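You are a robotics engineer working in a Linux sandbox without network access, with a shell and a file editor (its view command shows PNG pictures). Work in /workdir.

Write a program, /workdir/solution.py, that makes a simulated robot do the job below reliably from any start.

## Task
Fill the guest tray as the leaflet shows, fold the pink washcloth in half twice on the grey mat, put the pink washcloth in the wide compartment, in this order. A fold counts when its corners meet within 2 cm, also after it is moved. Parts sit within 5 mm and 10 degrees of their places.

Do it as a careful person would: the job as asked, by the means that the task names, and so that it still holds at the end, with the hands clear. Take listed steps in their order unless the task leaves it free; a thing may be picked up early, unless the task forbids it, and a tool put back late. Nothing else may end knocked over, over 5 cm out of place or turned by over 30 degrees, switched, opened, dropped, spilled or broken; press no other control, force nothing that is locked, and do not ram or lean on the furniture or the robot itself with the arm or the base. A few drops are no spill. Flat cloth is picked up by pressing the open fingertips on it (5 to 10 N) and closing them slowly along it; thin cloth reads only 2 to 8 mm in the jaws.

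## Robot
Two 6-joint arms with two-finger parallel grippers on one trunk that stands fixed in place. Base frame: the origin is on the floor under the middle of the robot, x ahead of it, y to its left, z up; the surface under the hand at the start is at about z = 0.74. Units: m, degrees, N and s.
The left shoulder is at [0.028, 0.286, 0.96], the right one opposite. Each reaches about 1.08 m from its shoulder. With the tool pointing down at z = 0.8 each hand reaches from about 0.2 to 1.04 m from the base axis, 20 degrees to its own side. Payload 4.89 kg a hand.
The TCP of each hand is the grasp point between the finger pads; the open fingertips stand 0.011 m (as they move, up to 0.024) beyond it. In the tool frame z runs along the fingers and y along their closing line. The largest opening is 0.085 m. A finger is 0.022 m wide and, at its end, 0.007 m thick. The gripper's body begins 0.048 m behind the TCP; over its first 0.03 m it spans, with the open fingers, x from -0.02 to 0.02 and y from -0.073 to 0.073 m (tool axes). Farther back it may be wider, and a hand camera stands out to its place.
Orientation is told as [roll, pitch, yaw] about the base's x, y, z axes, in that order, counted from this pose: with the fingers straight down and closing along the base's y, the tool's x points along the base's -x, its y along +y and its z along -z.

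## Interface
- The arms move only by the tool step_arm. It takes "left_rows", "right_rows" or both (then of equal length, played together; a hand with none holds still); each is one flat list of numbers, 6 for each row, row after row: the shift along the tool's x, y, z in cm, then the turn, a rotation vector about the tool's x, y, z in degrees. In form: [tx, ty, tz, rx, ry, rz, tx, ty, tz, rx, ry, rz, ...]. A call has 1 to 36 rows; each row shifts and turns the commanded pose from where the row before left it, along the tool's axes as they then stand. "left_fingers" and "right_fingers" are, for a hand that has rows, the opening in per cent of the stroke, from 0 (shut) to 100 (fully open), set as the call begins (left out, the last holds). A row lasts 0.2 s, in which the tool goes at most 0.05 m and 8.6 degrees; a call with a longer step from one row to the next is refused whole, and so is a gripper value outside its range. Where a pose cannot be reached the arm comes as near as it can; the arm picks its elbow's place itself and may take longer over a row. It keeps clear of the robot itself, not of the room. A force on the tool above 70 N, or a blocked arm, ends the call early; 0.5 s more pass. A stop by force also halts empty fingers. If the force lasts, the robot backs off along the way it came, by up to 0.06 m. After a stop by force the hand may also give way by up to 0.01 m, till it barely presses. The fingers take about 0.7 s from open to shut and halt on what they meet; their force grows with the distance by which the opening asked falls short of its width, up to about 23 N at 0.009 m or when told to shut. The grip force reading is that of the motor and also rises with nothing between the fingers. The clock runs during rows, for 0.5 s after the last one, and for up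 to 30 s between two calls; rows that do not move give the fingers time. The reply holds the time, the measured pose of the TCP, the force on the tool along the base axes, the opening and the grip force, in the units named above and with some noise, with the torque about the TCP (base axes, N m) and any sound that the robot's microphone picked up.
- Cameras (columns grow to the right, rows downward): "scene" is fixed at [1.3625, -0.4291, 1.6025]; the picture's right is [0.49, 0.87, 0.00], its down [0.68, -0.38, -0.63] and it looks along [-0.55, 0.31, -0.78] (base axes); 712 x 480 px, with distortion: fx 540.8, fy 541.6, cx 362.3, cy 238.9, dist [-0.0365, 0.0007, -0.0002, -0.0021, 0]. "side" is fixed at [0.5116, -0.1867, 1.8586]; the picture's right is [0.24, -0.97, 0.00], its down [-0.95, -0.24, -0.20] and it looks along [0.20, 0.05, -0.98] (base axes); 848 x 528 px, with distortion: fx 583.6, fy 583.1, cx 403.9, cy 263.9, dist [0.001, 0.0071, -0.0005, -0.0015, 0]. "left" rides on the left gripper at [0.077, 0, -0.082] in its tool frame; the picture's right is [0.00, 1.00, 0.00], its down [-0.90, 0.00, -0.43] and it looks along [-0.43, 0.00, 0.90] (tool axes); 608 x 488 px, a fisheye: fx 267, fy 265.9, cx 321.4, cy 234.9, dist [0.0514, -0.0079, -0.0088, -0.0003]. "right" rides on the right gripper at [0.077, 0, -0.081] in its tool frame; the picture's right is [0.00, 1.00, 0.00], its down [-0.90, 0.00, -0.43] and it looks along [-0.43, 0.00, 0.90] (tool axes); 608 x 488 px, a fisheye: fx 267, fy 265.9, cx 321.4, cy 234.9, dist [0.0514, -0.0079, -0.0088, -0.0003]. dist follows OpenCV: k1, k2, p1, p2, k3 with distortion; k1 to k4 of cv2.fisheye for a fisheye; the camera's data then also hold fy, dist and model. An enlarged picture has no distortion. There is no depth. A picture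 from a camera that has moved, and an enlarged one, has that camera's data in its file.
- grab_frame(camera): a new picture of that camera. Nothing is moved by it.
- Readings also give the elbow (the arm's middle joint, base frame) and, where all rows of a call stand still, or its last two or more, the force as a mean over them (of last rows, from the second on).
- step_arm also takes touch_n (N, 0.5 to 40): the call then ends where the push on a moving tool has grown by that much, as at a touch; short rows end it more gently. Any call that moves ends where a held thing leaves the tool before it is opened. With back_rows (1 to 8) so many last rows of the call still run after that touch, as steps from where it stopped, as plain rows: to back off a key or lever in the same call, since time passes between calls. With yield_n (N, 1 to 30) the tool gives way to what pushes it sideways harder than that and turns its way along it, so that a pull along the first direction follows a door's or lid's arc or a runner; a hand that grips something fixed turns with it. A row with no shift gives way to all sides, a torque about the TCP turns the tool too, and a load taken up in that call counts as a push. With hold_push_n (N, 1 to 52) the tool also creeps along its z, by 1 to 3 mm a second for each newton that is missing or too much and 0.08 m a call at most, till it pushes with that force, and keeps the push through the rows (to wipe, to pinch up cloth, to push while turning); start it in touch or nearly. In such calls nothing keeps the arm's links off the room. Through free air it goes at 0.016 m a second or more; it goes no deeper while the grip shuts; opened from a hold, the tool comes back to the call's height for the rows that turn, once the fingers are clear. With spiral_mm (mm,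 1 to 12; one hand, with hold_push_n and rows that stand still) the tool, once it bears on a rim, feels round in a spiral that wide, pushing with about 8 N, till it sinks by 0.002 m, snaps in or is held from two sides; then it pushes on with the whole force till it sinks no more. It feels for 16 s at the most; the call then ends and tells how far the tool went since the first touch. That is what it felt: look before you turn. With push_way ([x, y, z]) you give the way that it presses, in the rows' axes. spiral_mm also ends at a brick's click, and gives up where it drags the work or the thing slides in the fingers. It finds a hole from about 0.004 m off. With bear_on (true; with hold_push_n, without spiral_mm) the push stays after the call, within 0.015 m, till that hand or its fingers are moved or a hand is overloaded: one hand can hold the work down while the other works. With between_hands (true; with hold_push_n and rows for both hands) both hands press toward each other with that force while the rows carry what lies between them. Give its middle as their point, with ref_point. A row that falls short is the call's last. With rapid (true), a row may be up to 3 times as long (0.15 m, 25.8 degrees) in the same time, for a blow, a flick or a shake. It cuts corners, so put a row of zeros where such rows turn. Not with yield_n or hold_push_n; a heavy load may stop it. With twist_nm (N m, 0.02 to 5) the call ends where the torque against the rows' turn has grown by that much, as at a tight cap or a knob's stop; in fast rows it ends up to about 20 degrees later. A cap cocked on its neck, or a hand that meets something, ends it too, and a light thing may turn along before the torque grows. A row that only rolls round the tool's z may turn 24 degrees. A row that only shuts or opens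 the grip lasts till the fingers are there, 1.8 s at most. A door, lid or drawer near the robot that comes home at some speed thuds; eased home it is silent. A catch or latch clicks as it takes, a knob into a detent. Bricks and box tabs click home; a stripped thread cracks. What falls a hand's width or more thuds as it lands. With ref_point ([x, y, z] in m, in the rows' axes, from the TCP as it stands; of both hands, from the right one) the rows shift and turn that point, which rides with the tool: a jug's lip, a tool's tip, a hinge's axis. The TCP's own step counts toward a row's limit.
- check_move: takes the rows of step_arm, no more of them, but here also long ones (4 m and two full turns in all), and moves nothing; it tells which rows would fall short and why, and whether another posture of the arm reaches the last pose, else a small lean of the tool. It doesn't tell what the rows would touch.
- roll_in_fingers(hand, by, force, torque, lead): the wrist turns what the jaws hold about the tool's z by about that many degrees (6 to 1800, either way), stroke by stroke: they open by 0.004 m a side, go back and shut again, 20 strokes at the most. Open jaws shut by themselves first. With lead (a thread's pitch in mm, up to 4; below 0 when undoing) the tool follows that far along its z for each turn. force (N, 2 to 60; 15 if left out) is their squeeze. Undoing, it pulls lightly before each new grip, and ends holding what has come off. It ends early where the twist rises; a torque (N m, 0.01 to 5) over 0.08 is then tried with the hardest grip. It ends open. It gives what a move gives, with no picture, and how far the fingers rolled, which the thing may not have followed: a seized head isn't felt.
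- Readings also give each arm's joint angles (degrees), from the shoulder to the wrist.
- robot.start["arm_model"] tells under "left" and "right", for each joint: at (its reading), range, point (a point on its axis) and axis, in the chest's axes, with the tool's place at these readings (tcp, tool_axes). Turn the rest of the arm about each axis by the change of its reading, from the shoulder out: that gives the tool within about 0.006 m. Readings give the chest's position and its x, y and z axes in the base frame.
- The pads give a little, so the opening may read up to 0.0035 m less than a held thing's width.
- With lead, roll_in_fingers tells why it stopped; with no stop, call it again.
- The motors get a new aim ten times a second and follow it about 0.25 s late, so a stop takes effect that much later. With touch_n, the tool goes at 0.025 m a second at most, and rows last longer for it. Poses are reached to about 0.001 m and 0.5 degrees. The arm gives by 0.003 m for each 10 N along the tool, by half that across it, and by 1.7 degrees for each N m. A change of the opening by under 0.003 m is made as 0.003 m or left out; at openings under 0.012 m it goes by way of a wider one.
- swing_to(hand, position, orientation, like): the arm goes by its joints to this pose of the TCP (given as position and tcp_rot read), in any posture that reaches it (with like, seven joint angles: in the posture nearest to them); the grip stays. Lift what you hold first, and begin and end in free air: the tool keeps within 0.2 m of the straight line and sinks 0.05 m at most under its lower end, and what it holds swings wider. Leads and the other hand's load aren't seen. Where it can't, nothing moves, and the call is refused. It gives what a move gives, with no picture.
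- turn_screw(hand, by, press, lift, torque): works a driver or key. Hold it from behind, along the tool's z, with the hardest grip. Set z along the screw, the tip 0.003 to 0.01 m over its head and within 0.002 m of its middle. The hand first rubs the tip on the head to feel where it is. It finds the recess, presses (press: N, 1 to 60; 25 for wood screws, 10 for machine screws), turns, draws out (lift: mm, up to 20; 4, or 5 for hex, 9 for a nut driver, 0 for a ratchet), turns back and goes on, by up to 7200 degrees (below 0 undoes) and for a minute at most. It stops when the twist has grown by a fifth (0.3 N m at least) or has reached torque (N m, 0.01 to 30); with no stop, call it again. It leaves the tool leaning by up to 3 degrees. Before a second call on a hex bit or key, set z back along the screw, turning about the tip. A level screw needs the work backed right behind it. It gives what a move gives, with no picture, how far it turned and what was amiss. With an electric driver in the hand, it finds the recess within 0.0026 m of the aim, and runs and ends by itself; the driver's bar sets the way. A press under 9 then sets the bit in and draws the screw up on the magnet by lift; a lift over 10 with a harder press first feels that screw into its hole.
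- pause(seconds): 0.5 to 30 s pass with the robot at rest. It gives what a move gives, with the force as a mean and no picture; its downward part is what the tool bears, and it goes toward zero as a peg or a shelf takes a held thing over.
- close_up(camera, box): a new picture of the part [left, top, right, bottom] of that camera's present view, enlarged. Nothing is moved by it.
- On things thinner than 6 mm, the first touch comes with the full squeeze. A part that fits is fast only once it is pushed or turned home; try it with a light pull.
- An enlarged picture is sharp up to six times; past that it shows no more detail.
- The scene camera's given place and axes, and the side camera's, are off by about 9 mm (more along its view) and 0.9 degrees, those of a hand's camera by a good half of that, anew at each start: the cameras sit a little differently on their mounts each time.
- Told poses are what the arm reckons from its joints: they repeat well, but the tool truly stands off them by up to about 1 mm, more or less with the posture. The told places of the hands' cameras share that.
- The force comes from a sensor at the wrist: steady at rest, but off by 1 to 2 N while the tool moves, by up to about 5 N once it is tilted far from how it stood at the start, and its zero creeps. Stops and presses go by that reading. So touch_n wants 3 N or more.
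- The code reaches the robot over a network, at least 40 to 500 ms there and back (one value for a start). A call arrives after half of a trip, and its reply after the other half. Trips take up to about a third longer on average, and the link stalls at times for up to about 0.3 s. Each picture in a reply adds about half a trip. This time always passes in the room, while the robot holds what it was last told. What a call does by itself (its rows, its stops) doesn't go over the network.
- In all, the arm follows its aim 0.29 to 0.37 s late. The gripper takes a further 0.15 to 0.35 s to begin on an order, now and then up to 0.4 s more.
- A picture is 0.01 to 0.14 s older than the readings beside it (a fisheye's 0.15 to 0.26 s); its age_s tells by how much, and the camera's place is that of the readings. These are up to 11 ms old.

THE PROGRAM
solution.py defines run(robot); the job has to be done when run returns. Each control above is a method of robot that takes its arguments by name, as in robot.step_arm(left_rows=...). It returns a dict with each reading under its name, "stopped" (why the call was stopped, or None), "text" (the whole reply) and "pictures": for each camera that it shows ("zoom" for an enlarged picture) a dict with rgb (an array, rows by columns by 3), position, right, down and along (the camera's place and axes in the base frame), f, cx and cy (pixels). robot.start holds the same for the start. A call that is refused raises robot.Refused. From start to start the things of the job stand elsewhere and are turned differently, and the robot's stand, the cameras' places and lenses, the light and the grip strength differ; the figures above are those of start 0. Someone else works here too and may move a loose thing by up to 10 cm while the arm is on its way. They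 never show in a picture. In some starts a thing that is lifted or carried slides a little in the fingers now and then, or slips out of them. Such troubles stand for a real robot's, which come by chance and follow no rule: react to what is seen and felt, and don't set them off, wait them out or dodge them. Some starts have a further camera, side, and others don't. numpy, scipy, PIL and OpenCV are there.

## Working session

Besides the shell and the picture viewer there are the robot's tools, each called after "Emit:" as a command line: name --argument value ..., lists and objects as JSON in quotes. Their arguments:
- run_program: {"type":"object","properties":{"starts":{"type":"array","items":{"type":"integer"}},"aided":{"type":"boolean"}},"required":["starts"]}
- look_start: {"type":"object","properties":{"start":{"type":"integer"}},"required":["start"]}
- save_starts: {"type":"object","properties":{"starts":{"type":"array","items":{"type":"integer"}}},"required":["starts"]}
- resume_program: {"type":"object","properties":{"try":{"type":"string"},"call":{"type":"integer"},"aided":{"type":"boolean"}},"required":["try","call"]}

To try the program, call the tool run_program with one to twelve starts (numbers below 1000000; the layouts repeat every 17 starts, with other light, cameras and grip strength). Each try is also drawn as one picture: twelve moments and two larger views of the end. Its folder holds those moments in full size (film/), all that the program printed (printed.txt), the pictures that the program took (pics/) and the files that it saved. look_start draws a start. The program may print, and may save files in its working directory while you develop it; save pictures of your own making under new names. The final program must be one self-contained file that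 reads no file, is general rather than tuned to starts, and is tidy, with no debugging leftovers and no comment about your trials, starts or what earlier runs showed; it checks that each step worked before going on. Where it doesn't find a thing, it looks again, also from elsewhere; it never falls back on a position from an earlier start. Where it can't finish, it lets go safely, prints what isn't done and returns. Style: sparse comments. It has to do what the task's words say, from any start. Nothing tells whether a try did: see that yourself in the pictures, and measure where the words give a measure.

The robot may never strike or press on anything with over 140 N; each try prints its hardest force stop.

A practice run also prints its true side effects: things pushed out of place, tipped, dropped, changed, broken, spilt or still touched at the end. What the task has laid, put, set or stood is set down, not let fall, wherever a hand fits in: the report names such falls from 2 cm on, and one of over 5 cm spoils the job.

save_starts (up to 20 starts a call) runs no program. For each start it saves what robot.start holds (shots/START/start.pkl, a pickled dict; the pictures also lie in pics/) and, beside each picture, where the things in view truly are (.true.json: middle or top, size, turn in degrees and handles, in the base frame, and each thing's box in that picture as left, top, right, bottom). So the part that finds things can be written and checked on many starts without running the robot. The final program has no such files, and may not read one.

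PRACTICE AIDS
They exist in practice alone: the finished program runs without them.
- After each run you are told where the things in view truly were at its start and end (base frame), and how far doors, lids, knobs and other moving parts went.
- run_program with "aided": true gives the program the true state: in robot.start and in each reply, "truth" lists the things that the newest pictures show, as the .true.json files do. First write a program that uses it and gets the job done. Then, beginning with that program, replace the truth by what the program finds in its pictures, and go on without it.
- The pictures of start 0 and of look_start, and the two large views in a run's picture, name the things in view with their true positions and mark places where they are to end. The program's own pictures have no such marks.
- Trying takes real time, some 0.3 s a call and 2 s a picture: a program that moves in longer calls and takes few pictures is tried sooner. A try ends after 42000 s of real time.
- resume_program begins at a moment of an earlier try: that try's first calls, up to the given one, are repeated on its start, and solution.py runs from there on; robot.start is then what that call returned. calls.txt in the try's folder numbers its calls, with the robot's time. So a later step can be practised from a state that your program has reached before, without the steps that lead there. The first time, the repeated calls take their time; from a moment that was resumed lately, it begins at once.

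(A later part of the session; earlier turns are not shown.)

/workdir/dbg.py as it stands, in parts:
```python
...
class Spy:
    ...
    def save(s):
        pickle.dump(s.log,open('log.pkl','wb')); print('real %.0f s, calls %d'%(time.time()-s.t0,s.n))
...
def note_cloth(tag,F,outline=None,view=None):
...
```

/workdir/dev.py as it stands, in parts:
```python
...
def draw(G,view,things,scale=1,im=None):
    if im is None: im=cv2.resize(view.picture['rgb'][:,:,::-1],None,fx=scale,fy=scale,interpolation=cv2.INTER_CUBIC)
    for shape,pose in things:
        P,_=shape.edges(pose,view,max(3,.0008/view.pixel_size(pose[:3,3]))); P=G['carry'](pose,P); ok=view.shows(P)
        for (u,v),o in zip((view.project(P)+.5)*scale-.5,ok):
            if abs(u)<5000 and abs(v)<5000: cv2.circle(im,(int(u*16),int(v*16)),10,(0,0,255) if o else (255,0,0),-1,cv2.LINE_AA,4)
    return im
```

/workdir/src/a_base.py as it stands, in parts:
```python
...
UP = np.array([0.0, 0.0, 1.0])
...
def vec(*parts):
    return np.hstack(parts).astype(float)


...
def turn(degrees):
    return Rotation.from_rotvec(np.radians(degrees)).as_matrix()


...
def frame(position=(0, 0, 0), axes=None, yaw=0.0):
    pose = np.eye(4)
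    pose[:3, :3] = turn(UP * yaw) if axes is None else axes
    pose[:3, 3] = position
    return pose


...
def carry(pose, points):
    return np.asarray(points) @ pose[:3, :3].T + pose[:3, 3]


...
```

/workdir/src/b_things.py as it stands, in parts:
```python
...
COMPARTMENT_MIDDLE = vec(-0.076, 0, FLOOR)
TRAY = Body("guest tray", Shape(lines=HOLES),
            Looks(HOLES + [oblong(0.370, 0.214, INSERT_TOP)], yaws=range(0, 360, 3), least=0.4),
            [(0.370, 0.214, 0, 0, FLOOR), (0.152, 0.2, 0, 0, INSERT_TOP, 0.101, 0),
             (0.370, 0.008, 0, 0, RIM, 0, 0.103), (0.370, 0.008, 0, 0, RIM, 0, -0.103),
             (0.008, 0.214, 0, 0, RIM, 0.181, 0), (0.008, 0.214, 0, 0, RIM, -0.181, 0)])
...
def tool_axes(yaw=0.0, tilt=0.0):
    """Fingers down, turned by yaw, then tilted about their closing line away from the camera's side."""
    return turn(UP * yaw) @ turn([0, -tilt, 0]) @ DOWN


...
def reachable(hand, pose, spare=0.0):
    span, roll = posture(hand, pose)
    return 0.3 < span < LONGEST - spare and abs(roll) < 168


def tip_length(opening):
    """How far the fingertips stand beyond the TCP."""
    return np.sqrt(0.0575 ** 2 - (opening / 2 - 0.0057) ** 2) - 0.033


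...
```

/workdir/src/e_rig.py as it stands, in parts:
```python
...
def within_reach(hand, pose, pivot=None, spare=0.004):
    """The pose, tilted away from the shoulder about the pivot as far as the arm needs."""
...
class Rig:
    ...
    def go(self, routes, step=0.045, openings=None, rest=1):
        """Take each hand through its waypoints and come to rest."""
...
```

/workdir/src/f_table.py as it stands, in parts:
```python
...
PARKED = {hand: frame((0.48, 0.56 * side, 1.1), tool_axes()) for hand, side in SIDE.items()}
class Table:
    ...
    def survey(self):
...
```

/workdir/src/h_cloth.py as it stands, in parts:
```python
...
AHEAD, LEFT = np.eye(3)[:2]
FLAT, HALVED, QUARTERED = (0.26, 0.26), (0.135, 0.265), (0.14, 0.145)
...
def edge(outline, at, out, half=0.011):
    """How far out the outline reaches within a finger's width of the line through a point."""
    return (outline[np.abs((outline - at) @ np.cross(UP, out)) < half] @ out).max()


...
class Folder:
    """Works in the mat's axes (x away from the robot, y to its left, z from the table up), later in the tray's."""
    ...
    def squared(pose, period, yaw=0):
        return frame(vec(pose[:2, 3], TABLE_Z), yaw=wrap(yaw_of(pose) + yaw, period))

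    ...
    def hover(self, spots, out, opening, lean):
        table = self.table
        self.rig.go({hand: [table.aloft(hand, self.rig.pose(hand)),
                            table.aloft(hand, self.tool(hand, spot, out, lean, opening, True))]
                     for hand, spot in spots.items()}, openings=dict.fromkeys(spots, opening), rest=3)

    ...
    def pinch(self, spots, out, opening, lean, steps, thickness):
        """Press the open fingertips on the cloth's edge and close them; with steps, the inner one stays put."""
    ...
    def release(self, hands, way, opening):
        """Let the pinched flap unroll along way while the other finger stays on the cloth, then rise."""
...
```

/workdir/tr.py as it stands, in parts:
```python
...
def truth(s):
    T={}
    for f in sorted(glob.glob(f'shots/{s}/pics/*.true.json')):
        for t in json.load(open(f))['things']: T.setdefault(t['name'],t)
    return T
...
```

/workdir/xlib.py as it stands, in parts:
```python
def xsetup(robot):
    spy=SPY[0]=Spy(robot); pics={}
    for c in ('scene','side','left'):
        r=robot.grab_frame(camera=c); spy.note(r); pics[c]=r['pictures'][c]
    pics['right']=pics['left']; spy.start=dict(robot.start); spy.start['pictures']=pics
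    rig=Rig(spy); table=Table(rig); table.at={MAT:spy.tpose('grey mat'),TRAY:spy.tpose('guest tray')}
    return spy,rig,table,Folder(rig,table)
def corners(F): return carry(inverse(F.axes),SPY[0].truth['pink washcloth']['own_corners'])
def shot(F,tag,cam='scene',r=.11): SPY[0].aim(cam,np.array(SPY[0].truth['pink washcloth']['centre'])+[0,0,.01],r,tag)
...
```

```bash
cd /workdir && ls runs; for d in runs/023_start36 runs/023_start44 runs/024_start37 runs/024_start38 runs/024_start39 runs/025*; do echo == $d; grep -E "\] t[0-9]+ (press|shut|dragged|down|open|away|up|glance) " $d/notes.txt | sed -e 's/ est .*//' | cut -c1-170 | tail -18; done
```

```text
002_start7
003_start7
004_start7
005_start11
005_start15
006_start8
007_start8
008_start8
009_start8
010_start8
011_start8
012_start8
013_start8
014_start8
015_start17
015_start18
015_start19
015_start20
015_start21
015_start22
015_start23
015_start26
015_start27
015_start29
015_start30
015_start31
016_start34
017_start35
018_start8
019_start8
020_start8
021_start8
022_start8
023_start36
023_start44
024_start37
024_start38
024_start39
024_start46
024_start47
024_start49
024_start50
024_start51
025_start51
== runs/023_start36
[195] t323 open (-5 125 17) (-17 -132 21) (-8 -123 6) (-11 137 6) top 22 l(-21 106 25) w60.5 F[-2, 2, 1] r(-17 -112 25) w60.5 F[0, 1, 0]
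[197] t325 away (-4 125 16) (-15 -132 20) (-8 -123 6) (-11 137 6) top 20 l(-20 106 115) w60.5 F[-1, 2, 0] r(-17 -112 114) w60.5 F[0, 1, 0]
[199] t331 glance (-4 125 16) (-15 -132 20) (-8 -123 6) (-11 137 6) top 20
[202] t339 press (-4 125 16) (-15 -132 20) (-8 -123 6) (-11 137 6) top 20 l(-62 112 7) w48.9 F[-4, 3, 8]
[207] t346 shut (-19 116 34) (-15 -132 20) (-8 -123 6) (-34 126 6) top 41 l(-61 91 7) w8.9 F[-1, 2, 6]
[208] t348 dragged (-7 113 42) (-14 -129 19) (-7 -121 6) (-35 127 11) top 48 l(-62 94 18) w8.4 F[-1, 0, 0]
[210] t351 glance (-3 11 150) (-14 -130 19) (-7 -121 6) (-33 45 119) top 150
[211] t353 down (-18 -79 64) (-13 -130 19) (-7 -121 6) (-43 -42 34) top 64 SPREAD 92 l(-75 -73 29) w8.4 F[0, 1, 0]
[214] t358 open (-20 -129 19) (-12 -130 16) (-7 -121 6) (-30 -126 26) top 37 SPREAD 23 l(-75 -101 36) w66.4 F[0, 1, 0]
[216] t360 away (-20 -129 19) (-12 -130 16) (-7 -121 6) (-30 -126 26) top 37 SPREAD 23 l(-74 -101 127) w66.4 F[0, 0, 0]
[220] t369 glance (-20 -129 19) (-12 -130 16) (-7 -121 6) (-30 -126 26) top 37 SPREAD 23
[223] t377 press (-21 -129 19) (-12 -130 16) (-7 -121 6) (-30 -125 26) top 37 SPREAD 23 r(-64 -104 13) w62.4 F[0, 1, 1]
[228] t386 shut (-26 -99 29) (-23 -107 22) (-18 -105 19) (-34 -77 66) top 66 SPREAD 32 r(-63 -77 12) w13.5 F[1, -3, 8]
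[229] t389 up (-27 -64 180) (-23 -70 170) (-18 -67 167) (-36 -46 219) top 218 SPREAD 27 r(-66 -43 166) w12.7 F[0, 1, 0]
[232] t401 down (-51 -47 28) (-56 -50 20) (-57 -58 14) (-32 -49 68) top 68 SPREAD 26 r(-28 -12 19) w12.4 F[2, 1, 4]
[235] t405 open (-75 -56 18) (-79 -60 11) (-65 -67 9) (-73 -51 28) top 39 SPREAD 17 r(-51 -12 21) w55.9 F[1, 1, 1]
[237] t407 away (-75 -56 18) (-79 -60 11) (-65 -67 9) (-73 -51 28) top 39 SPREAD 17 r(-51 -12 111) w55.9 F[2, 0, -1]
[239] t412 glance (-75 -56 18) (-79 -60 11) (-65 -67 9) (-73 -51 28) top 39 SPREAD 17
== runs/023_start44
[195] t311 open (-4 126 16) (-7 -131 19) (-8 -123 6) (-12 136 6) top 20 l(-22 108 25) w60.4 F[0, -1, 0] r(-18 -112 25) w60.4 F[0, 0, 1]
[197] t314 away (-5 126 17) (-7 -131 19) (-9 -123 6) (-12 136 6) top 20 l(-22 108 115) w60.4 F[0, -1, 0] r(-18 -112 115) w60.4 F[0, 0, 0]
[199] t319 glance (-5 126 17) (-7 -131 19) (-9 -123 6) (-12 136 6) top 20
[202] t327 press (-4 126 16) (-7 -131 19) (-9 -123 6) (-12 136 6) top 20 l(-62 109 6) w48.8 F[-3, 1, 8]
[207] t339 shut (-15 120 29) (-7 -131 19) (-9 -123 6) (-36 123 6) top 32 l(-62 90 7) w8.8 F[-3, 1, 7]
[208] t341 dragged (-13 121 38) (-7 -129 19) (-8 -121 6) (-34 125 12) top 43 l(-63 94 18) w8.8 F[0, 0, 0]
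[210] t344 glance (-11 34 143) (-6 -129 19) (-8 -121 6) (-38 47 122) top 143
[211] t346 down (-14 -49 47) (-6 -129 19) (-8 -121 6) (-44 -38 30) top 54 SPREAD 98 l(-68 -71 30) w8.3 F[0, 0, 1]
[214] t350 open (-12 -131 20) (-5 -129 16) (-8 -121 6) (-20 -126 26) top 38 SPREAD 15 l(-68 -99 37) w66.8 F[0, 0, 0]
[216] t352 away (-12 -131 20) (-5 -129 16) (-8 -121 6) (-20 -126 26) top 38 SPREAD 15 l(-69 -99 127) w66.8 F[0, 0, 0]
[220] t361 glance (-12 -131 20) (-5 -129 16) (-8 -121 6) (-20 -126 26) top 38 SPREAD 15
[223] t368 press (-12 -131 20) (-5 -129 16) (-8 -121 6) (-20 -125 27) top 37 SPREAD 15 r(-57 -104 10) w62.7 F[0, -1, 6]
[228] t376 shut (-19 -99 36) (-15 -106 30) (-18 -102 22) (-27 -75 65) top 65 SPREAD 33 r(-57 -76 13) w13.3 F[1, -1, 8]
[229] t380 up (-22 -67 249) (-16 -72 243) (-20 -68 236) (-31 -49 280) top 280 SPREAD 27 r(-58 -43 227) w12.8 F[0, 0, -1]
[232] t393 down (-48 -52 39) (-52 -58 33) (-55 -49 21) (-22 -48 69) top 69 SPREAD 32 r(-27 -13 19) w12.8 F[2, 1, 3]
[235] t397 open (-76 -59 20) (-78 -62 12) (-69 -58 9) (-73 -54 29) top 38 SPREAD 10 r(-50 -14 21) w55.9 F[0, 0, 0]
[237] t399 away (-76 -59 20) (-78 -62 12) (-69 -58 9) (-73 -54 29) top 38 SPREAD 10 r(-50 -13 111) w55.9 F[0, 0, -1]
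[239] t404 glance (-76 -59 20) (-78 -62 12) (-69 -58 9) (-73 -54 29) top 38 SPREAD 10
== runs/024_start37
[212] t396 open (-7 127 16) (-13 -129 21) (-8 -123 6) (-13 136 6) top 23 l(-19 110 26) w60.0 F[-1, 0, 0] r(-16 -111 25) w60.0 F[1, 0, -1]
[213] t399 away (-7 127 16) (-11 -129 19) (-8 -124 6) (-13 136 6) top 21 l(-19 110 116) w60.0 F[-1, 0, 0] r(-16 -111 115) w60.0 F[1, 0, -1]
[215] t405 glance (-7 127 16) (-11 -129 19) (-8 -124 6) (-13 136 6) top 21
[218] t414 press (-6 127 16) (-11 -129 19) (-8 -124 6) (-13 136 6) top 21 l(-63 110 6) w48.5 F[-3, 2, 8]
[223] t421 shut (-16 122 18) (-11 -129 19) (-8 -124 6) (-36 126 6) top 30 l(-63 91 7) w6.8 F[0, 2, 7]
[224] t423 dragged (-15 122 25) (-11 -128 19) (-7 -123 6) (-35 126 10) top 40 l(-64 93 17) w6.8 F[0, 0, 0]
[226] t426 glance (-12 38 131) (-11 -128 19) (-7 -123 6) (-36 49 120) top 144
[227] t429 down (-8 -45 39) (-10 -128 19) (-7 -123 6) (-35 -34 31) top 52 SPREAD 97 l(-61 -69 29) w6.8 F[0, 1, 1]
[230] t435 open (-2 -132 22) (-9 -128 14) (-7 -123 6) (-9 -125 26) top 37 SPREAD 10 l(-61 -97 37) w65.9 F[0, 0, 0]
[231] t437 away (-2 -132 22) (-9 -128 14) (-7 -123 6) (-9 -125 26) top 37 SPREAD 10 l(-61 -97 126) w65.9 F[0, 0, 0]
[235] t446 glance (-2 -132 22) (-9 -128 14) (-7 -123 6) (-9 -125 26) top 37 SPREAD 10
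[238] t455 press (-2 -132 22) (-9 -128 14) (-7 -123 6) (-9 -125 26) top 37 SPREAD 10 r(-49 -111 15) w61.9 F[0, -1, 1]
[243] t464 shut (-6 -104 37) (-13 -103 25) (-13 -100 19) (-13 -75 60) top 60 SPREAD 29 r(-48 -84 16) w10.8 F[1, -2, 8]
[244] t467 up (-10 -70 186) (-17 -69 175) (-14 -62 167) (-20 -47 212) top 211 SPREAD 25 r(-52 -49 165) w10.8 F[0, -2, 0]
[247] t479 down (-47 -54 39) (-47 -46 29) (-46 -46 15) (-25 -53 61) top 61 SPREAD 23 r(-27 -13 20) w10.4 F[2, -1, 5]
[250] t484 open (-69 -59 17) (-69 -49 11) (-59 -52 9) (-64 -57 30) top 38 SPREAD 12 r(-52 -13 21) w56.4 F[1, -1, 0]
[251] t486 away (-69 -59 17) (-69 -50 11) (-59 -52 9) (-64 -57 30) top 38 SPREAD 12 r(-52 -13 111) w56.4 F[1, 0, -1]
[253] t492 glance (-69 -59 17) (-69 -50 11) (-59 -52 9) (-64 -57 30) top 38 SPREAD 12
== runs/024_start38
[210] t360 open (-11 130 16) (-11 -128 20) (-8 -124 6) (-12 135 6) top 20 l(-21 110 25) w60.5 F[-1, -1, 0] r(-17 -111 25) w60.5 F[-2, 1, 0]
[211] t362 away (-10 130 16) (-11 -128 20) (-8 -124 6) (-12 135 6) top 20 l(-22 110 115) w60.5 F[-1, -1, 0] r(-17 -110 114) w60.5 F[-2, 1, -1]
[213] t368 glance (-10 130 16) (-11 -128 20) (-8 -124 6) (-12 135 6) top 20
[216] t376 press (-10 130 16) (-11 -128 20) (-8 -124 6) (-12 135 6) top 20 l(-68 109 7) w49.0 F[-3, 2, 9]
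[221] t384 shut (-19 114 32) (-11 -128 20) (-8 -124 6) (-30 119 20) top 33 l(-67 89 7) w8.5 F[-2, 1, 7]
[222] t385 dragged (-18 116 40) (-10 -125 20) (-7 -121 6) (-30 122 31) top 41 l(-69 93 18) w8.5 F[1, 0, -1]
[224] t388 glance (-14 31 138) (-10 -125 19) (-7 -122 6) (-25 38 133) top 143
[225] t391 down (-13 -47 46) (-10 -125 19) (-7 -122 6) (-23 -40 39) top 60 SPREAD 85 l(-68 -65 29) w8.5 F[0, 1, 0]
[228] t395 open (-10 -120 23) (-8 -124 16) (-7 -122 6) (-13 -106 28) top 42 SPREAD 18 l(-68 -93 36) w66.3 F[1, 0, 0]
[229] t398 away (-10 -120 23) (-8 -124 16) (-7 -122 6) (-13 -106 28) top 42 SPREAD 18 l(-68 -93 126) w66.3 F[1, 0, -1]
[233] t407 glance (-10 -120 23) (-8 -124 16) (-7 -122 6) (-13 -106 28) top 42 SPREAD 18
[236] t414 press (-10 -119 23) (-8 -124 16) (-7 -122 6) (-15 -106 29) top 42 SPREAD 19 r(-56 -101 10) w63.2 F[-1, -2, 8]
[241] t424 shut (-13 -80 61) (-17 -102 23) (-16 -98 19) (-27 -61 56) top 61 SPREAD 42 r(-56 -74 13) w12.9 F[0, -1, 8]
[242] t427 up (-17 -52 213) (-18 -68 175) (-16 -63 172) (-28 -33 208) top 212 SPREAD 36 r(-57 -41 165) w11.9 F[-1, 1, -1]
[245] t438 down (-34 -59 62) (-55 -49 30) (-50 -53 22) (-17 -45 60) top 62 SPREAD 38 r(-28 -13 19) w11.9 F[1, 2, 3]
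[248] t443 open (-72 -58 26) (-80 -60 13) (-74 -60 9) (-59 -56 31) top 40 SPREAD 20 r(-51 -13 21) w56.1 F[-1, 1, 0]
[249] t445 away (-72 -58 26) (-80 -61 14) (-74 -61 9) (-59 -56 31) top 40 SPREAD 21 r(-51 -13 112) w56.1 F[-1, 1, -1]
[251] t450 glance (-72 -58 26) (-80 -61 14) (-74 -61 9) (-59 -56 31) top 40 SPREAD 21
== runs/024_start39
[280] t514 open (-9 126 17) (-21 -129 21) (-9 -126 6) (-13 133 6) top 21 l(-25 106 26) w60.4 F[-2, 0, 0] r(-20 -111 24) w60.4 F[0, 0, -1]
[281] t517 away (-9 126 17) (-18 -128 19) (-9 -126 6) (-13 133 6) top 20 l(-25 106 115) w60.4 F[-2, 0, -1] r(-19 -112 114) w60.7 F[0, 0, -1]
[283] t522 glance (-9 126 17) (-18 -128 19) (-9 -126 6) (-13 133 6) top 20
[286] t531 press (-8 126 17) (-18 -128 19) (-9 -126 6) (-13 133 6) top 20 l(-67 107 6) w49.2 F[-4, 1, 8]
[291] t539 shut (-19 114 29) (-18 -128 19) (-9 -126 6) (-28 115 17) top 31 l(-67 87 6) w8.9 F[-1, 2, 7]
[292] t540 dragged (-17 116 37) (-17 -125 19) (-8 -123 6) (-28 118 26) top 40 l(-68 92 17) w8.3 F[1, -1, -2]
[294] t544 glance (-13 32 136) (-17 -125 19) (-8 -123 6) (-23 37 129) top 143
[295] t546 down (-10 -46 46) (-17 -125 19) (-8 -123 6) (-20 -42 37) top 58 SPREAD 83 l(-63 -67 29) w8.3 F[0, 0, -1]
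[298] t552 open (-4 -125 24) (-15 -125 14) (-8 -123 6) (-10 -113 29) top 41 SPREAD 13 l(-63 -95 36) w66.3 F[1, 0, -1]
[299] t554 away (-4 -125 24) (-15 -125 14) (-8 -123 6) (-10 -113 29) top 41 SPREAD 13 l(-64 -95 126) w66.3 F[1, 0, -2]
[303] t563 glance (-4 -125 24) (-15 -125 14) (-8 -123 6) (-10 -113 29) top 41 SPREAD 13
[306] t571 press (-4 -125 23) (-15 -125 14) (-8 -123 6) (-11 -112 29) top 41 SPREAD 14 r(-51 -103 11) w63.4 F[-1, -2, 7]
[311] t580 shut (-12 -101 49) (-24 -99 27) (-27 -100 6) (-22 -68 60) top 60 SPREAD 34 r(-51 -76 12) w12.9 F[-3, -2, 7]
[312] t583 up (-14 -70 200) (-25 -65 177) (-26 -60 150) (-26 -40 215) top 214 SPREAD 32 r(-51 -41 165) w12.5 F[0, 0, -2]
[315] t595 down (-54 -50 48) (-46 -36 25) (-53 -31 9) (-20 -51 62) top 62 SPREAD 38 r(-27 -13 20) w11.6 F[2, 0, 5]
[318] t600 open (-74 -54 9) (-68 -45 9) (-61 -35 9) (-66 -54 36) top 46 SPREAD 23 r(-51 -12 21) w56.1 F[0, 0, -1]
[319] t602 away (-75 -55 9) (-69 -45 9) (-62 -36 9) (-68 -55 33) top 46 SPREAD 23 r(-51 -13 111) w55.4 F[0, 0, -1]
[321] t607 glance (-75 -55 9) (-69 -45 9) (-62 -36 9) (-68 -55 33) top 46 SPREAD 23
== runs/025_start51
[171] t714 open (-6 126 16) (-13 -131 20) (-9 -125 6) (-12 135 6) top 21 l(-24 107 26) w60.9 F[0, -1, 0] r(-18 -110 26) w60.4 F[0, -1, 0]
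[172] t717 away (-6 126 16) (-12 -131 19) (-9 -125 6) (-12 135 6) top 20 l(-24 107 116) w60.9 F[1, -1, 0] r(-18 -110 115) w60.4 F[0, 0, -1]
[174] t723 glance (-6 126 16) (-12 -131 19) (-9 -125 6) (-12 135 6) top 20
[177] t733 press (-6 126 16) (-12 -131 20) (-9 -125 6) (-12 135 6) top 20 l(-64 109 6) w48.8 F[-1, 1, 8]
[182] t748 shut (-17 119 14) (-12 -131 20) (-9 -125 6) (-35 124 6) top 30 l(-63 88 7) w8.3 F[0, 1, 7]
[183] t750 dragged (-16 121 24) (-12 -128 19) (-9 -122 6) (-34 128 15) top 41 l(-65 93 18) w8.3 F[0, -1, 0]
[185] t754 glance (-12 38 129) (-12 -128 19) (-9 -122 6) (-31 49 126) top 143
[186] t757 down (-11 -49 40) (-11 -128 19) (-9 -122 6) (-29 -36 34) top 54 SPREAD 93 l(-65 -71 30) w8.3 F[0, 0, 0]
[189] t762 open (-8 -128 22) (-10 -128 14) (-9 -122 6) (-13 -120 27) top 37 SPREAD 9 l(-65 -98 37) w66.5 F[0, 0, 0]
[190] t765 away (-8 -128 22) (-10 -128 14) (-9 -122 6) (-13 -120 27) top 37 SPREAD 9 l(-65 -98 127) w66.5 F[0, 0, -1]
[194] t776 glance (-8 -128 22) (-10 -128 14) (-9 -122 6) (-13 -120 27) top 37 SPREAD 9
[197] t785 press (-8 -128 23) (-10 -128 15) (-9 -122 6) (-14 -119 27) top 35 SPREAD 10 r(-55 -102 10) w62.7 F[-2, -2, 9]
[202] t795 shut (-16 -98 29) (-21 -99 18) (-25 -101 6) (-24 -71 68) top 68 SPREAD 30 r(-54 -76 13) w13.9 F[1, -2, 8]
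[203] t799 up (-15 -63 178) (-20 -63 167) (-23 -62 154) (-25 -41 219) top 218 SPREAD 24 r(-56 -42 164) w12.4 F[0, 1, -1]
[206] t811 down (-50 -51 30) (-50 -43 21) (-42 -43 8) (-26 -50 70) top 70 SPREAD 24 r(-27 -13 18) w11.6 F[2, 0, 4]
[209] t817 open (-76 -59 28) (-77 -53 19) (-59 -45 9) (-68 -52 52) top 52 SPREAD 21 r(-51 -13 21) w55.9 F[0, -1, 0]
[210] t820 away (-76 -59 28) (-77 -53 19) (-59 -45 9) (-68 -53 52) top 52 SPREAD 21 r(-51 -13 111) w55.9 F[0, -1, 0]
[212] t826 glance (-76 -59 28) (-77 -53 19) (-59 -45 9) (-68 -53 52) top 52 SPREAD 21
```

```bash
cd /workdir && cat src/b_things.py | head -230; ls runs/025*/ runs/025*/film
```

```text
# ---------------------------------------------------------------- the things

def outside(a, b):
    """Signed distance from a corner, given those from its two sides."""
    return np.hypot(np.maximum(a, 0), np.maximum(b, 0)) + np.minimum(np.maximum(a, b), 0)


class Looks:
    """What to search a plan for: level outlines, painted places, and the turns that look different."""

    def __init__(self, outlines, paints=(), yaws=(0,), least=0.2):
        self.outlines, self.paints, self.yaws, self.least = outlines, paints, yaws, least


def looks_from_above(shape, pose):
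    outlines, paints = [], []
    for part in shape.parts:
        points = carry(pose, part.points)
        outline = points[ConvexHull(points[:, :2]).vertices] * [1, 1, 0] + UP * pose[2, 3]
        middle = (points.min(axis=0) + points.max(axis=0)) / 2
        outlines.append(outline)
        paints.append((part.paints[0], middle + patch(*0.5 * np.ptp(points[:, :2], axis=0), 0.4 * np.ptp(points[:, 2]))))
    return Looks(outlines, paints, range(0, 360, 12), 0.12)


class Body:
    """A thing's shape and looks, and its bulk as prisms (length, width, corner, foot, top, x, y)."""

    def __init__(self, name, shape, looks, bulk):
        self.name, self.shape, self.looks = name, shape, looks
        self.bulk = [tuple(b) + (0, 0)[len(b) - 5:] for b in bulk]
        self.height = max(b[4] for b in bulk)
        self.skin = np.vstack([
            resample(oblong(length, width, z, corner, x, y), 0.008)[0]
            for length, width, corner, foot, top, x, y in self.bulk for z in np.linspace(foot, top, 3)])

    def gaps(self, pose, points):
        local = carry(inverse(pose), points)
        gaps = np.inf
        for length, width, corner, foot, top, x, y in self.bulk:
            a = np.abs(local[..., 0] - x) - length / 2 + corner
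            b = np.abs(local[..., 1] - y) - width / 2 + corner
            side = outside(a, b) - corner
            gaps = np.minimum(gaps, outside(side, np.maximum(foot - local[..., 2], local[..., 2] - top)))
        return gaps


# The fingertips' height on a part, its width there, and the yaw of the closing line unless it is round.
Hold = namedtuple("Hold", "height width across", defaults=[None])


class Part(Body):
    """A thing that goes into the tray.

    seat: its place in the tray's axes; entry: how far above that it first meets its hole.
    holds: best first. rests: the ways it may be found, each as its pose and its looks over a spot of the table.
    """

    def __init__(self, name, shape, looks, bulk, seat, entry, holds):
        super().__init__(name, shape, looks, bulk)
        self.seat, self.entry, self.holds = frame(seat), entry, [Hold(*hold) for hold in holds]
        self.round = self.holds[0].across is None
        self.middle = UP * self.height / 2
        self.rests = [(frame(), looks)]
        if self.height > bulk[0][0] and self.round:
            lying = frame((-self.height / 2, 0, bulk[0][0] / 2), turn([0, 90, 0]))
            self.rests.append((lying, looks_from_above(shape, lying)))


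def column(width, foot, top):
    return width, width, width / 2, foot, top


FLOOR, INSERT_TOP, RIM = 0.006, 0.020, 0.028
WELL = INSERT_TOP - FLOOR


# Lightness, redness and blueness against the table's wood, and how far each may differ.
PAINTS = {
    "white": ((0.3, -0.14, 0.22), (0.25, 0.06, 0.07)), "bristles": ((0.0, -0.1, 0.11), (0.4, 0.04, 0.05)),
    "orange": ((-0.2, 0.26, -0.32), (0.3, 0.08, 0.13)), "blue": ((-0.17, -0.38, 0.47), (0.3, 0.13, 0.12)),
    "green": ((-0.2, -0.35, -0.1), (0.3, 0.11, 0.12)), "yellow": ((-0.2, 0.03, -0.62), (0.35, 0.08, 0.2)),
    "teal": ((-0.8, -0.8, 0.22), (0.55, 0.3, 0.12)), "purple": ((0.1, 0.0, 0.5), (0.35, 0.07, 0.1)),
    "brown": ((-0.6, 0.16, 0.04), (0.35, 0.12, 0.12)), "pink": ((-0.2, 0.24, 0.12), (0.45, 0.1, 0.07)),
    "grey": ((-0.2, -0.21, 0.28), (0.35, 0.09, 0.09))}
HALF_TURN = range(0, 180, 10)


def bottle(name, paint, along):
    shape = Shape([Solid(lathe((0.014, 0), (0.015, 0.001), (0.015, 0.0237)), paint),
                   Solid(lathe((0.0152, 0.0237), (0.0152, 0.056), (0.014, 0.059), (0.0082, 0.0678)), paint, "white"),
                   Solid(lathe((0.00955, 0.0683), (0.00955, 0.081), (0.0085, 0.082)), "white")],
                  [ring(0.0152, 0.0315), ring(0.0152, 0.0467)])
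    looks = Looks([ring(0.0093, 0.08)], [("white", patch(0.008, 0.008, 0.08)), (paint, ring(0.012, 0.058))])
    return Part(name, shape, looks, [column(0.030, 0, 0.061), column(0.019, 0.061, 0.082)], (along, 0.070, FLOOR),
                WELL, [(0.036, 0.030), (0.044, 0.030), (0.068, 0.0186)])


BRUSH = Part("nail brush",
             Shape([Solid(block(0.080, 0.028, 0, 0.014, 0.003, 0.003), "brown"),
                    Solid(np.vstack([oblong(0.069, 0.021, 0.014), oblong(0.0705, 0.0216, 0.028, 0.001)]), "bristles")],
                   [ring(0.0026, 0.028, x, y, 12)[1::2] for x in (-0.033, 0.033) for y in (-0.009, -0.003, 0.003, 0.009)]),
             Looks([oblong(0.080, 0.028, 0.012)],
                   [("bristles", patch(0.068, 0.016, 0.026)), ("brown", resample(oblong(0.078, 0.026, 0.006), 0.002)[0])],
                   HALF_TURN),
             [(0.080, 0.028, 0.002, 0, 0.028)], (0.079, 0.018, FLOOR), WELL, [(0.016, 0.023, 90)])
DISH = Part("soap dish",
            Shape([Solid(np.vstack([block(0.053, 0.075, 0, 0.003, 0.005, 0.001),
                                    block(0.054, 0.076, 0.020, 0.022, 0.005, 0.0007)]), "white")],
                  [oblong(0.0484, 0.0704, 0.022, 0.002)]),
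            Looks([oblong(0.054, 0.076, 0.02, 0.005)], [("white", patch(0.048, 0.070, 0.02))], HALF_TURN, 0.48),
            [(0.054, 0.076, 0.005, 0, 0.022)], (0.138, -0.052, FLOOR), WELL, [(0.0155, 0.054, 0), (0.008, 0.076, 90)])
SOAP = Part("guest soap",
            Shape([Solid(block(0.042, 0.064, 0, 0.022, 0.0055, 0.0055), "purple")]),
            Looks([oblong(0.042, 0.064, 0.016, 0.005)], [("purple", patch(0.036, 0.058, 0.02))], HALF_TURN, 0.4),
            [(0.042, 0.064, 0.005, 0, 0.022)], (0.138, -0.052, FLOOR + 0.012), 0.010,
            [(0.011, 0.042, 0), (0.006, 0.064, 90)])
BALM = Part("lip balm",
            Shape([Solid(lathe((0.0083, 0), (0.0083, 0.0378)), "yellow"),
                   Solid(lathe((0.0085, 0.0378), (0.0085, 0.055), (0.0075, 0.056)), "white")]),
            Looks([ring(0.0085, 0.054)],
                  [("white", patch(0.008, 0.008, 0.054)), ("yellow", patch(0.008, 0.008, 0.012))]),
            [column(0.017, 0, 0.056)], (0.151, 0.018, FLOOR), WELL, [(0.032, 0.017), (0.042, 0.017)])
CUP = Part("rinsing cup",
           Shape([Solid(lathe((0.0237, 0), (0.0247, 0.001), (0.0274, 0.0744), (0.0268, 0.075)), "teal")],
                 [ring(0.0243, 0.075)]),
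           Looks([ring(0.0265, 0.074)], [("teal", ring(0.023, 0.074))], least=0.4),
           [column(0.055, 0, 0.075)], (0.063, -0.052, FLOOR), WELL, [(0.048, 0.054), (0.058, 0.054)])
LID = Part("cup lid",
           Shape([Solid(lathe((0.021, 0), (0.021, 0.0064)), "white"),
                  Solid(lathe((0.0276, 0.0064), (0.028, 0.0068), (0.028, 0.0106), (0.0276, 0.011)), "white"),
                  Solid(lathe((0.008, 0.011), (0.008, 0.026), (0.007, 0.027)), "white")]),
           Looks([ring(0.028, 0.01)], [("white", patch(0.036, 0.036, 0.01))], least=0.55),
           [column(0.056, 0, 0.011), column(0.016, 0.011, 0.027)], (0.063, -0.052, FLOOR + 0.069), 0.006,
           [(0.013, 0.016)])
SHAMPOO = bottle("shampoo bottle", "orange", 0.053)
CONDITIONER = bottle("conditioner bottle", "blue", 0.101)
LOTION = bottle("lotion bottle", "green", 0.149)
LEAFLET_ORDER = [BRUSH, DISH, SOAP, BALM, CUP, LID, LOTION, CONDITIONER, SHAMPOO]

HOLES = [ring(0.016, INSERT_TOP, *p.seat[:2, 3]) for p in (SHAMPOO, CONDITIONER, LOTION)] + [
    ring(0.0095, INSERT_TOP, *BALM.seat[:2, 3]), ring(0.026, INSERT_TOP, *CUP.seat[:2, 3]),
    oblong(0.082, 0.030, INSERT_TOP, 0, *BRUSH.seat[:2, 3]), oblong(0.056, 0.078, INSERT_TOP, 0, *DISH.seat[:2, 3])]
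INSERT_MIDDLE = vec(0.101, 0, INSERT_TOP)
COMPARTMENT_MIDDLE = vec(-0.076, 0, FLOOR)
TRAY = Body("guest tray", Shape(lines=HOLES),
            Looks(HOLES + [oblong(0.370, 0.214, INSERT_TOP)], yaws=range(0, 360, 3), least=0.4),
            [(0.370, 0.214, 0, 0, FLOOR), (0.152, 0.2, 0, 0, INSERT_TOP, 0.101, 0),
             (0.370, 0.008, 0, 0, RIM, 0, 0.103), (0.370, 0.008, 0, 0, RIM, 0, -0.103),
             (0.008, 0.214, 0, 0, RIM, 0.181, 0), (0.008, 0.214, 0, 0, RIM, -0.181, 0)])
MAT_SIDE, MAT_TOP = 0.308, 0.003
MAT = Body("grey mat", Shape([Solid(block(MAT_SIDE, MAT_SIDE, 0, MAT_TOP))]),
           Looks([oblong(MAT_SIDE, MAT_SIDE, MAT_TOP)],
                 [("grey", resample(oblong(MAT_SIDE - 0.014, MAT_SIDE - 0.014, MAT_TOP), 0.003)[0])], range(-44, 46, 2)),
           [(MAT_SIDE, MAT_SIDE, 0, 0, MAT_TOP)])


# ---------------------------------------------------------------- the robot's build

STROKE, LONGEST = 0.085, 0.810
DOWN = np.diag([-1.0, 1.0, -1.0])
SIDE = {"left": 1, "right": -1}


def other(hand):
    return "left" if hand == "right" else "right"


def shoulder(hand):
    return vec(0.06, 0.42 * SIDE[hand], 0.96)


def tool_axes(yaw=0.0, tilt=0.0):
    """Fingers down, turned by yaw, then tilted about their closing line away from the camera's side."""
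    return turn(UP * yaw) @ turn([0, -tilt, 0]) @ DOWN


def wrist_joints(hand, pose):
    """For a pose of the tool: the middle of the wrist, the end of the forearm and the elbow's axis."""
    wrist = place_of(pose) - 0.2421 * pose[:3, 2]
    x, y, _ = wrist - shoulder(hand)
    heading = np.arctan2(y, x) + SIDE[hand] * np.arcsin(min(0.134 / np.hypot(x, y), 1))
    across = vec(-np.sin(heading), np.cos(heading), 0)
    return wrist, wrist - 0.1 * unit(np.cross(pose[:3, 2], across)), across


def posture(hand, pose):
    """Distance from the shoulder to the end of the forearm and the last joint's angle, for a pose of the tool."""
    wrist, forearm, across = wrist_joints(hand, pose)
    link, reach = wrist - forearm, forearm - shoulder(hand)
    return (np.linalg.norm(reach - across * (across @ reach)),
            np.degrees(np.arctan2(link @ -pose[:3, 1], link @ -pose[:3, 0])))


def reachable(hand, pose, spare=0.0):
    span, roll = posture(hand, pose)
    return 0.3 < span < LONGEST - spare and abs(roll) < 168


def tip_length(opening):
    """How far the fingertips stand beyond the TCP."""
    return np.sqrt(0.0575 ** 2 - (opening / 2 - 0.0057) ** 2) - 0.033


def finger_boxes(opening):
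    inner, tip = opening / 2, tip_length(opening)
    one = [((-0.011, 0.011), (inner, inner + 0.0075), (tip - 0.038, tip)),
           ((-0.008, 0.008), (inner, inner + 0.014), (tip - 0.038, tip - 0.008)),
           ((-0.0195, 0.0195), (inner, inner + 0.016), (tip - 0.056, tip - 0.038)),
           ((-0.014, 0.014), (inner, inner + 0.032), (tip - 0.060, tip - 0.042)),
           ((-0.020, 0.020), (0, max(inner + 0.032, 0.068)), (-0.095, tip - 0.060))]
    return one + [(xs, (-ys[1], -ys[0]), zs) for xs, ys, zs in one]


WRIST_BOXES = [((-0.054, 0.04), (-0.04, 0.04), (-0.16, -0.076)), ((0.04, 0.103), (-0.016, 0.016), (-0.115, -0.075))]


@lru_cache(None)
def hand_skin(opening):
    """Points on the gripper, its wrist and its camera, in the tool's axes."""
    return np.vstack([box(*(np.linspace(a, b, 2 + int((b - a) / 0.016)) for a, b in spans))
                      for spans in finger_boxes(opening) + WRIST_BOXES])
runs/025_start51/:
calls.txt
film
film.png
log.pkl
notes.txt
pics
printed.txt
solution.py
state_filled.py
state_fold1.py
state_fold2.py

runs/025_start51/film:
00_0s.png
01_35s.png
02_64s.png
03_100s.png
04_149s.png
05_189s.png
06_264s.png
07_321s.png
08_464s.png
09_642s.png
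10_714s.png
11_826s.png
```

View /workdir/runs/025_start51/film.png

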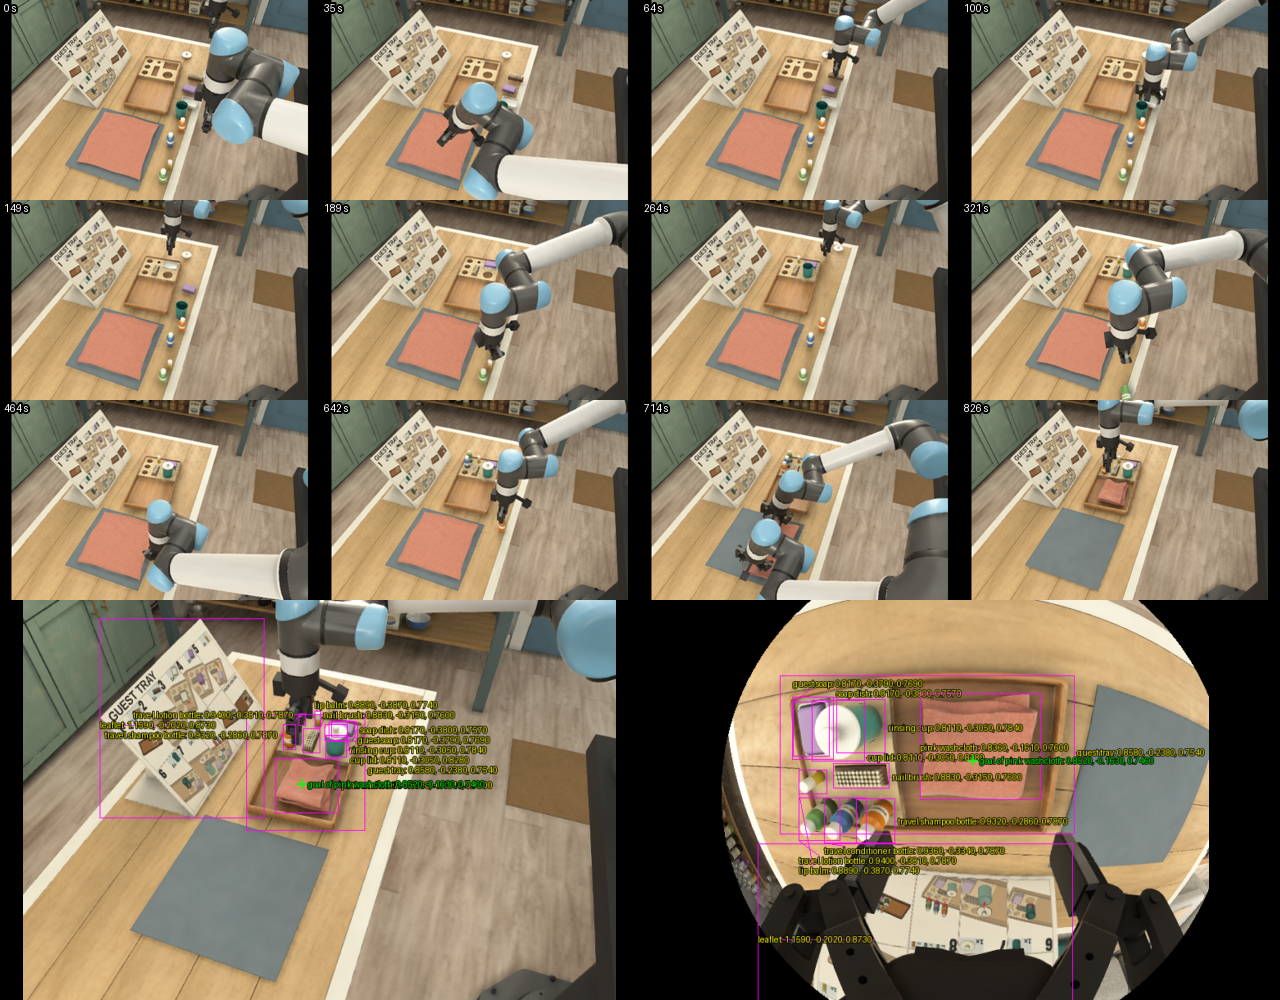

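```bash
cd /workdir && cat c5.py | head -40; echo ------; cat x2.py; echo -----; cat runs/021_start8/printed.txt | cut -c1-200 | tail -22; cat x4.py; grep STATE runs/025_start51/notes.txt; tail -25 runs/025_start51/calls.txt | cut -c1-110
```

```text
def run(robot):
    spy,rig=setup(robot); c=cl(spy); h='right'
    rig.move({'left':[frame((.7,.4,.95),tool_axes(0))]})
    x=.835; y=.045
    rig.move({h:[frame((x,y,.9),tool_axes(0))]})
    pinch(spy,rig,h,(x,y),(0,-1),depth=.045,w=.062,lean=12,steps=5,z=.750,hover=.02); spy.aim('scene',(.84,.08,.77),.06,'shut'); hl(spy,rig,h,'shut')
    A=lambda y,z,l=0: lean_pose((x,y,z),0,(l,0,0),0)
    rig.move({h:[A(y+.07,.83,8),A(y+.11,.91,0)]},step=.025); cl(spy,'up'); spy.aim('scene',(x,.15,.85),.1,'up'); hl(spy,rig,h,'up',.08)
    m=place_of(spy.tpose('wide compartment'))
    B=lambda dx,z,l: lean_pose((m[0]+dx,m[1],z),-90,(0,-l,0),0)
    rig.move({h:[B(.05,.90,20)]},step=.03); cl(spy,'there'); spy.aim('scene',(m[0]+.05,m[1],.83),.12,'there')
    rig.move({h:[B(.045,.855,20),B(0,.82,20),B(-.025,.762,20)]},step=.02); cl(spy,'down'); spy.aim('scene',(m[0],m[1],.77),.11,'down')
    rig.grip({h:.05}); cl(spy,'open')
    rig.move({h:[B(-.06,.85,20)]},step=.025); cl(spy,'away'); spy.aim('scene',(m[0],m[1],.77),.11,'away'); hl(spy,rig,h,'away',.14)
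    spy.save()
------

def run(robot):
    spy,rig,table,F=xsetup(robot); h='right'; note_cloth('start',F); out=-AHEAD
    try:
        c=corners(F); m=c.mean(0); opening=.062
        spot=vec(-.1425+opening/2,m[1]+.055,.010)
        rig.go({'left':[PARKED['left']]})
        F.pinch({h:spot},out,opening,12,4,(.004,.03))
        tips={h:spot*[1,1,0]}
        F.draw(tips,out,[(-.045,.09,12),(-.06,.17,15)]); note_cloth('up',F)
        F.axes=F.squared(table.at[TRAY]@frame(COMPARTMENT_MIDDLE),180,90); tips={h:LEFT*-.013}
        F.draw(tips,out,[(-.09,.17,20)],.03)
        F.draw(tips,out,[(-.09,.125,20),(-.045,.10,15)],.02); note_cloth('mid',F)
        F.draw(tips,out,[(-.005,.065,12),(.015,.03,12)],.015); note_cloth('mid',F)
        F.draw(tips,out,[(.03,.017,12)],.01); note_cloth('down',F); shot(F,'down')
        F.let_go(tips,out,.03,[(.03,.06,12),(.03,.14,12)])
    except Trouble as e: print('TROUBLE',e)
    finally: spy.save()
-----
[0] t149 start (1 -120 16) (2 -105 12) (1 -114 6) (-1 -105 24) top 39 SPREAD 15 l(-185 205 187) w45.1 F[0, 0, 0] r(-184 -395 156) w40.3 F[0, 1, 0]
[3] t162 press (1 -120 16) (2 -105 12) (1 -114 6) (-2 -105 23) top 38 SPREAD 15 r(-113 -56 10) w62.6 F[-3, 0, 6]
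[8] t171 shut (1 -120 15) (2 -105 12) (1 -114 6) (-2 -105 24) top 51 SPREAD 15 r(-86 -56 12) w14.0 F[-2, 0, 7]
[9] t175 up (-34 -118 80) (-36 -104 75) (-52 -108 64) (-19 -97 83) top 203 SPREAD 34 r(-51 -56 165) w13.6 F[0, 0, -1]
[11] t182 mid (76 -75 17) (75 -62 14) (73 -65 9) (105 -53 31) top 139 SPREAD 36 r(45 -14 100) w13.3 F[0, 1, 0]
[12] t185 mid (71 -77 19) (70 -64 15) (72 -66 9) (81 -51 26) top 69 SPREAD 27 r(-15 -13 30) w13.3 F[0, 0, 0]
[13] t187 down (60 -77 19) (60 -64 15) (62 -67 9) (66 -53 27) top 57 SPREAD 25 r(-30 -13 18) w13.6 F[1, 0, 3]
[15] t190 open (67 -77 19) (67 -64 15) (68 -67 9) (73 -52 26) top 51 SPREAD 25 r(-30 -13 17) w30.4 F[0, 0, 0]
[17] t193 away (67 -77 19) (67 -64 15) (68 -67 9) (73 -52 26) top 43 SPREAD 25 r(-30 -14 141) w30.4 F[0, 0, -1]
real 261 s, calls 17

def run(robot):
    spy,rig,table=restore(robot)
    done=LEAFLET_ORDER[:LEAFLET_ORDER.index(LOTION)]
    for p in done+[LOTION]: table.trodden.append(carry(table.at.pop(p),p.skin)[:,:2])
    table.seated=done[:]; G=globals(); G['LEAFLET_ORDER']=LEAFLET_ORDER[len(done):]
    try:
        table.let_go(); Filler(rig,table).fill(); snap(table,'filled')
        F=Folder(rig,table); F.attempt(F.first_fold); snap(table,'fold1'); F.attempt(F.second_fold); snap(table,'fold2'); F.attempt(F.put_away)
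    except Trouble as e: print('TROUBLE',e)
    finally: spy.save()
STATE filled call 156
STATE fold1 call 172
STATE fold2 call 190
330 760.3 s step_arm
331 762.5 s step_arm
332 765.2 s step_arm
333 770.7 s step_arm
334 771.1 s grab_frame
335 775.6 s step_arm
336 776.1 s close_up
337 779.6 s step_arm
338 782.5 s step_arm
339 785.0 s step_arm
340 787.2 s step_arm
341 789.4 s step_arm
342 791.6 s step_arm
343 793.8 s step_arm
344 795.4 s step_arm
345 799.1 s step_arm
346 803.8 s step_arm
347 807.9 s step_arm
348 811.4 s step_arm
349 812.9 s step_arm
350 815.1 s step_arm
351 817.3 s step_arm
352 820.0 s step_arm
353 825.7 s step_arm
354 826.1 s close_up
```

```bash
cd /workdir
cat > x5.py <<'E'

def xtool(self, hand, tip, out, lean, opening=0.0, level=False):
    axes = turn(np.cross(UP, out) * lean) @ tool_axes(getattr(self,'yaw',-90) if out[0] else 0)
    poses = [self.axes @ frame(tip, turn(out * tilt) @ axes) @ frame(-UP * tip_length(opening))
             for tilt in sorted(range(-24, 25), key=abs)]
    if level:
        return next((pose for pose in poses if reachable(hand, pose, 0.004)), poses[0])
    return within_reach(hand, poses[0], carry(self.axes, tip))
Folder.tool=xtool
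LOUD=('start','shut','up','mid','down','open','away')
def run(robot):
    spy,rig,table,F=xsetup(robot); h='right'; note_cloth('start',F); out=LEFT
    try:
        c=corners(F); opening=.062
        t=spy.truth['pink washcloth']; print({k:v for k,v in t.items() if k!='own_corners'})
        rig.go({'left':[PARKED['left']]})
        o=F.survey('right',vec(-.07,-.05,0),QUARTERED,.015)
        spot=vec(c[:,0].mean()-.055,0,0); rim=edge(o,spot,out); print('rim',rim)
        spot[1]=rim+.008-opening/2
        F.hover({h:spot+UP*.01},out,opening,12); shot(F,'start')
        F.pinch({h:spot+UP*.01},out,opening,12,4,(.004,.04)); shot(F,'shut')
        tips={h:spot}
        F.draw(tips,out,[(-.045,.09,12),(-.06,.17,15)]); note_cloth('up',F); shot(F,'up')
        F.axes=F.squared(table.at[TRAY]@frame(COMPARTMENT_MIDDLE),180,90); tips={h:LEFT*.013}; out=-AHEAD; F.yaw=90
        F.draw(tips,out,[(-.09,.17,20)],.03)
        F.draw(tips,out,[(-.09,.125,20),(-.045,.10,15)],.02); note_cloth('mid',F)
        F.draw(tips,out,[(-.005,.065,12),(.015,.03,12)],.015); note_cloth('mid',F)
        F.draw(tips,out,[(.03,.017,12)],.01); shot(F,'down')
        F.release(tips,out,.056); shot(F,'away')
    except Trouble as e: print('TROUBLE',e)
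    finally: spy.save()
E
grep -n "class Camera" -A12 src/c_vision.py; grep -n "wood" src/c_vision.py; cat runs/017_start35/state_fold2.py | cut -c1-400; ls runs/024_start38 runs/023_start36
```

```text
5:class Camera:
6-    """What is learnt about a camera: how it sits off its told pose, and the tone it gives the table's wood."""
7-
8-    def __init__(self):
9-        self.mount, self.wood = np.zeros(6), np.zeros(3)
10-
11-
12-class View:
13-    def __init__(self, picture, camera, cover=()):
14-        self.picture, self.camera, self.cover = picture, camera, list(cover)
15-        self.told = frame(picture["position"], np.column_stack([picture[k] for k in ("right", "down", "along")]))
16-        self.height, self.width = picture["rgb"].shape[:2]
17-        self.tones = cv2.GaussianBlur(np.log(picture["rgb"].astype(np.float32) + 20), (0, 0), 0.8)
6:    """What is learnt about a camera: how it sits off its told pose, and the tone it gives the table's wood."""
9:        self.mount, self.wood = np.zeros(6), np.zeros(3)
144:    """Lightness, redness and blueness, counted from those of the table's wood."""
145:    red, green, blue = np.moveaxis(tones - camera.wood, -1, 0)

STATE={'n': 273, 'cams': {'left': ([-0.0034799463309399736, 0.0039071047831888235, -0.003685399172291102, -0.2912520271295704, 0.07886441777714642, -0.06612069243181244], [5.345622539520264, 5.195322513580322, 4.862974643707275]), 'right': ([-0.0042935925953375845, -0.006832690783767206, -0.008382676615258619, 0.2625147504932419, -0.19612327057070283, 0.19773295761718224], [5.207202911376953, 5.04
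runs/023_start36:
calls.txt
film
film.png
log.pkl
notes.txt
pics
printed.txt
solution.py
state_filled.py
state_fold1.py
state_fold2.py
state_survey.py

runs/024_start38:
calls.txt
film
film.png
log.pkl
notes.txt
pics
printed.txt
solution.py
state_filled.py
state_fold1.py
state_fold2.py
state_survey.py
```

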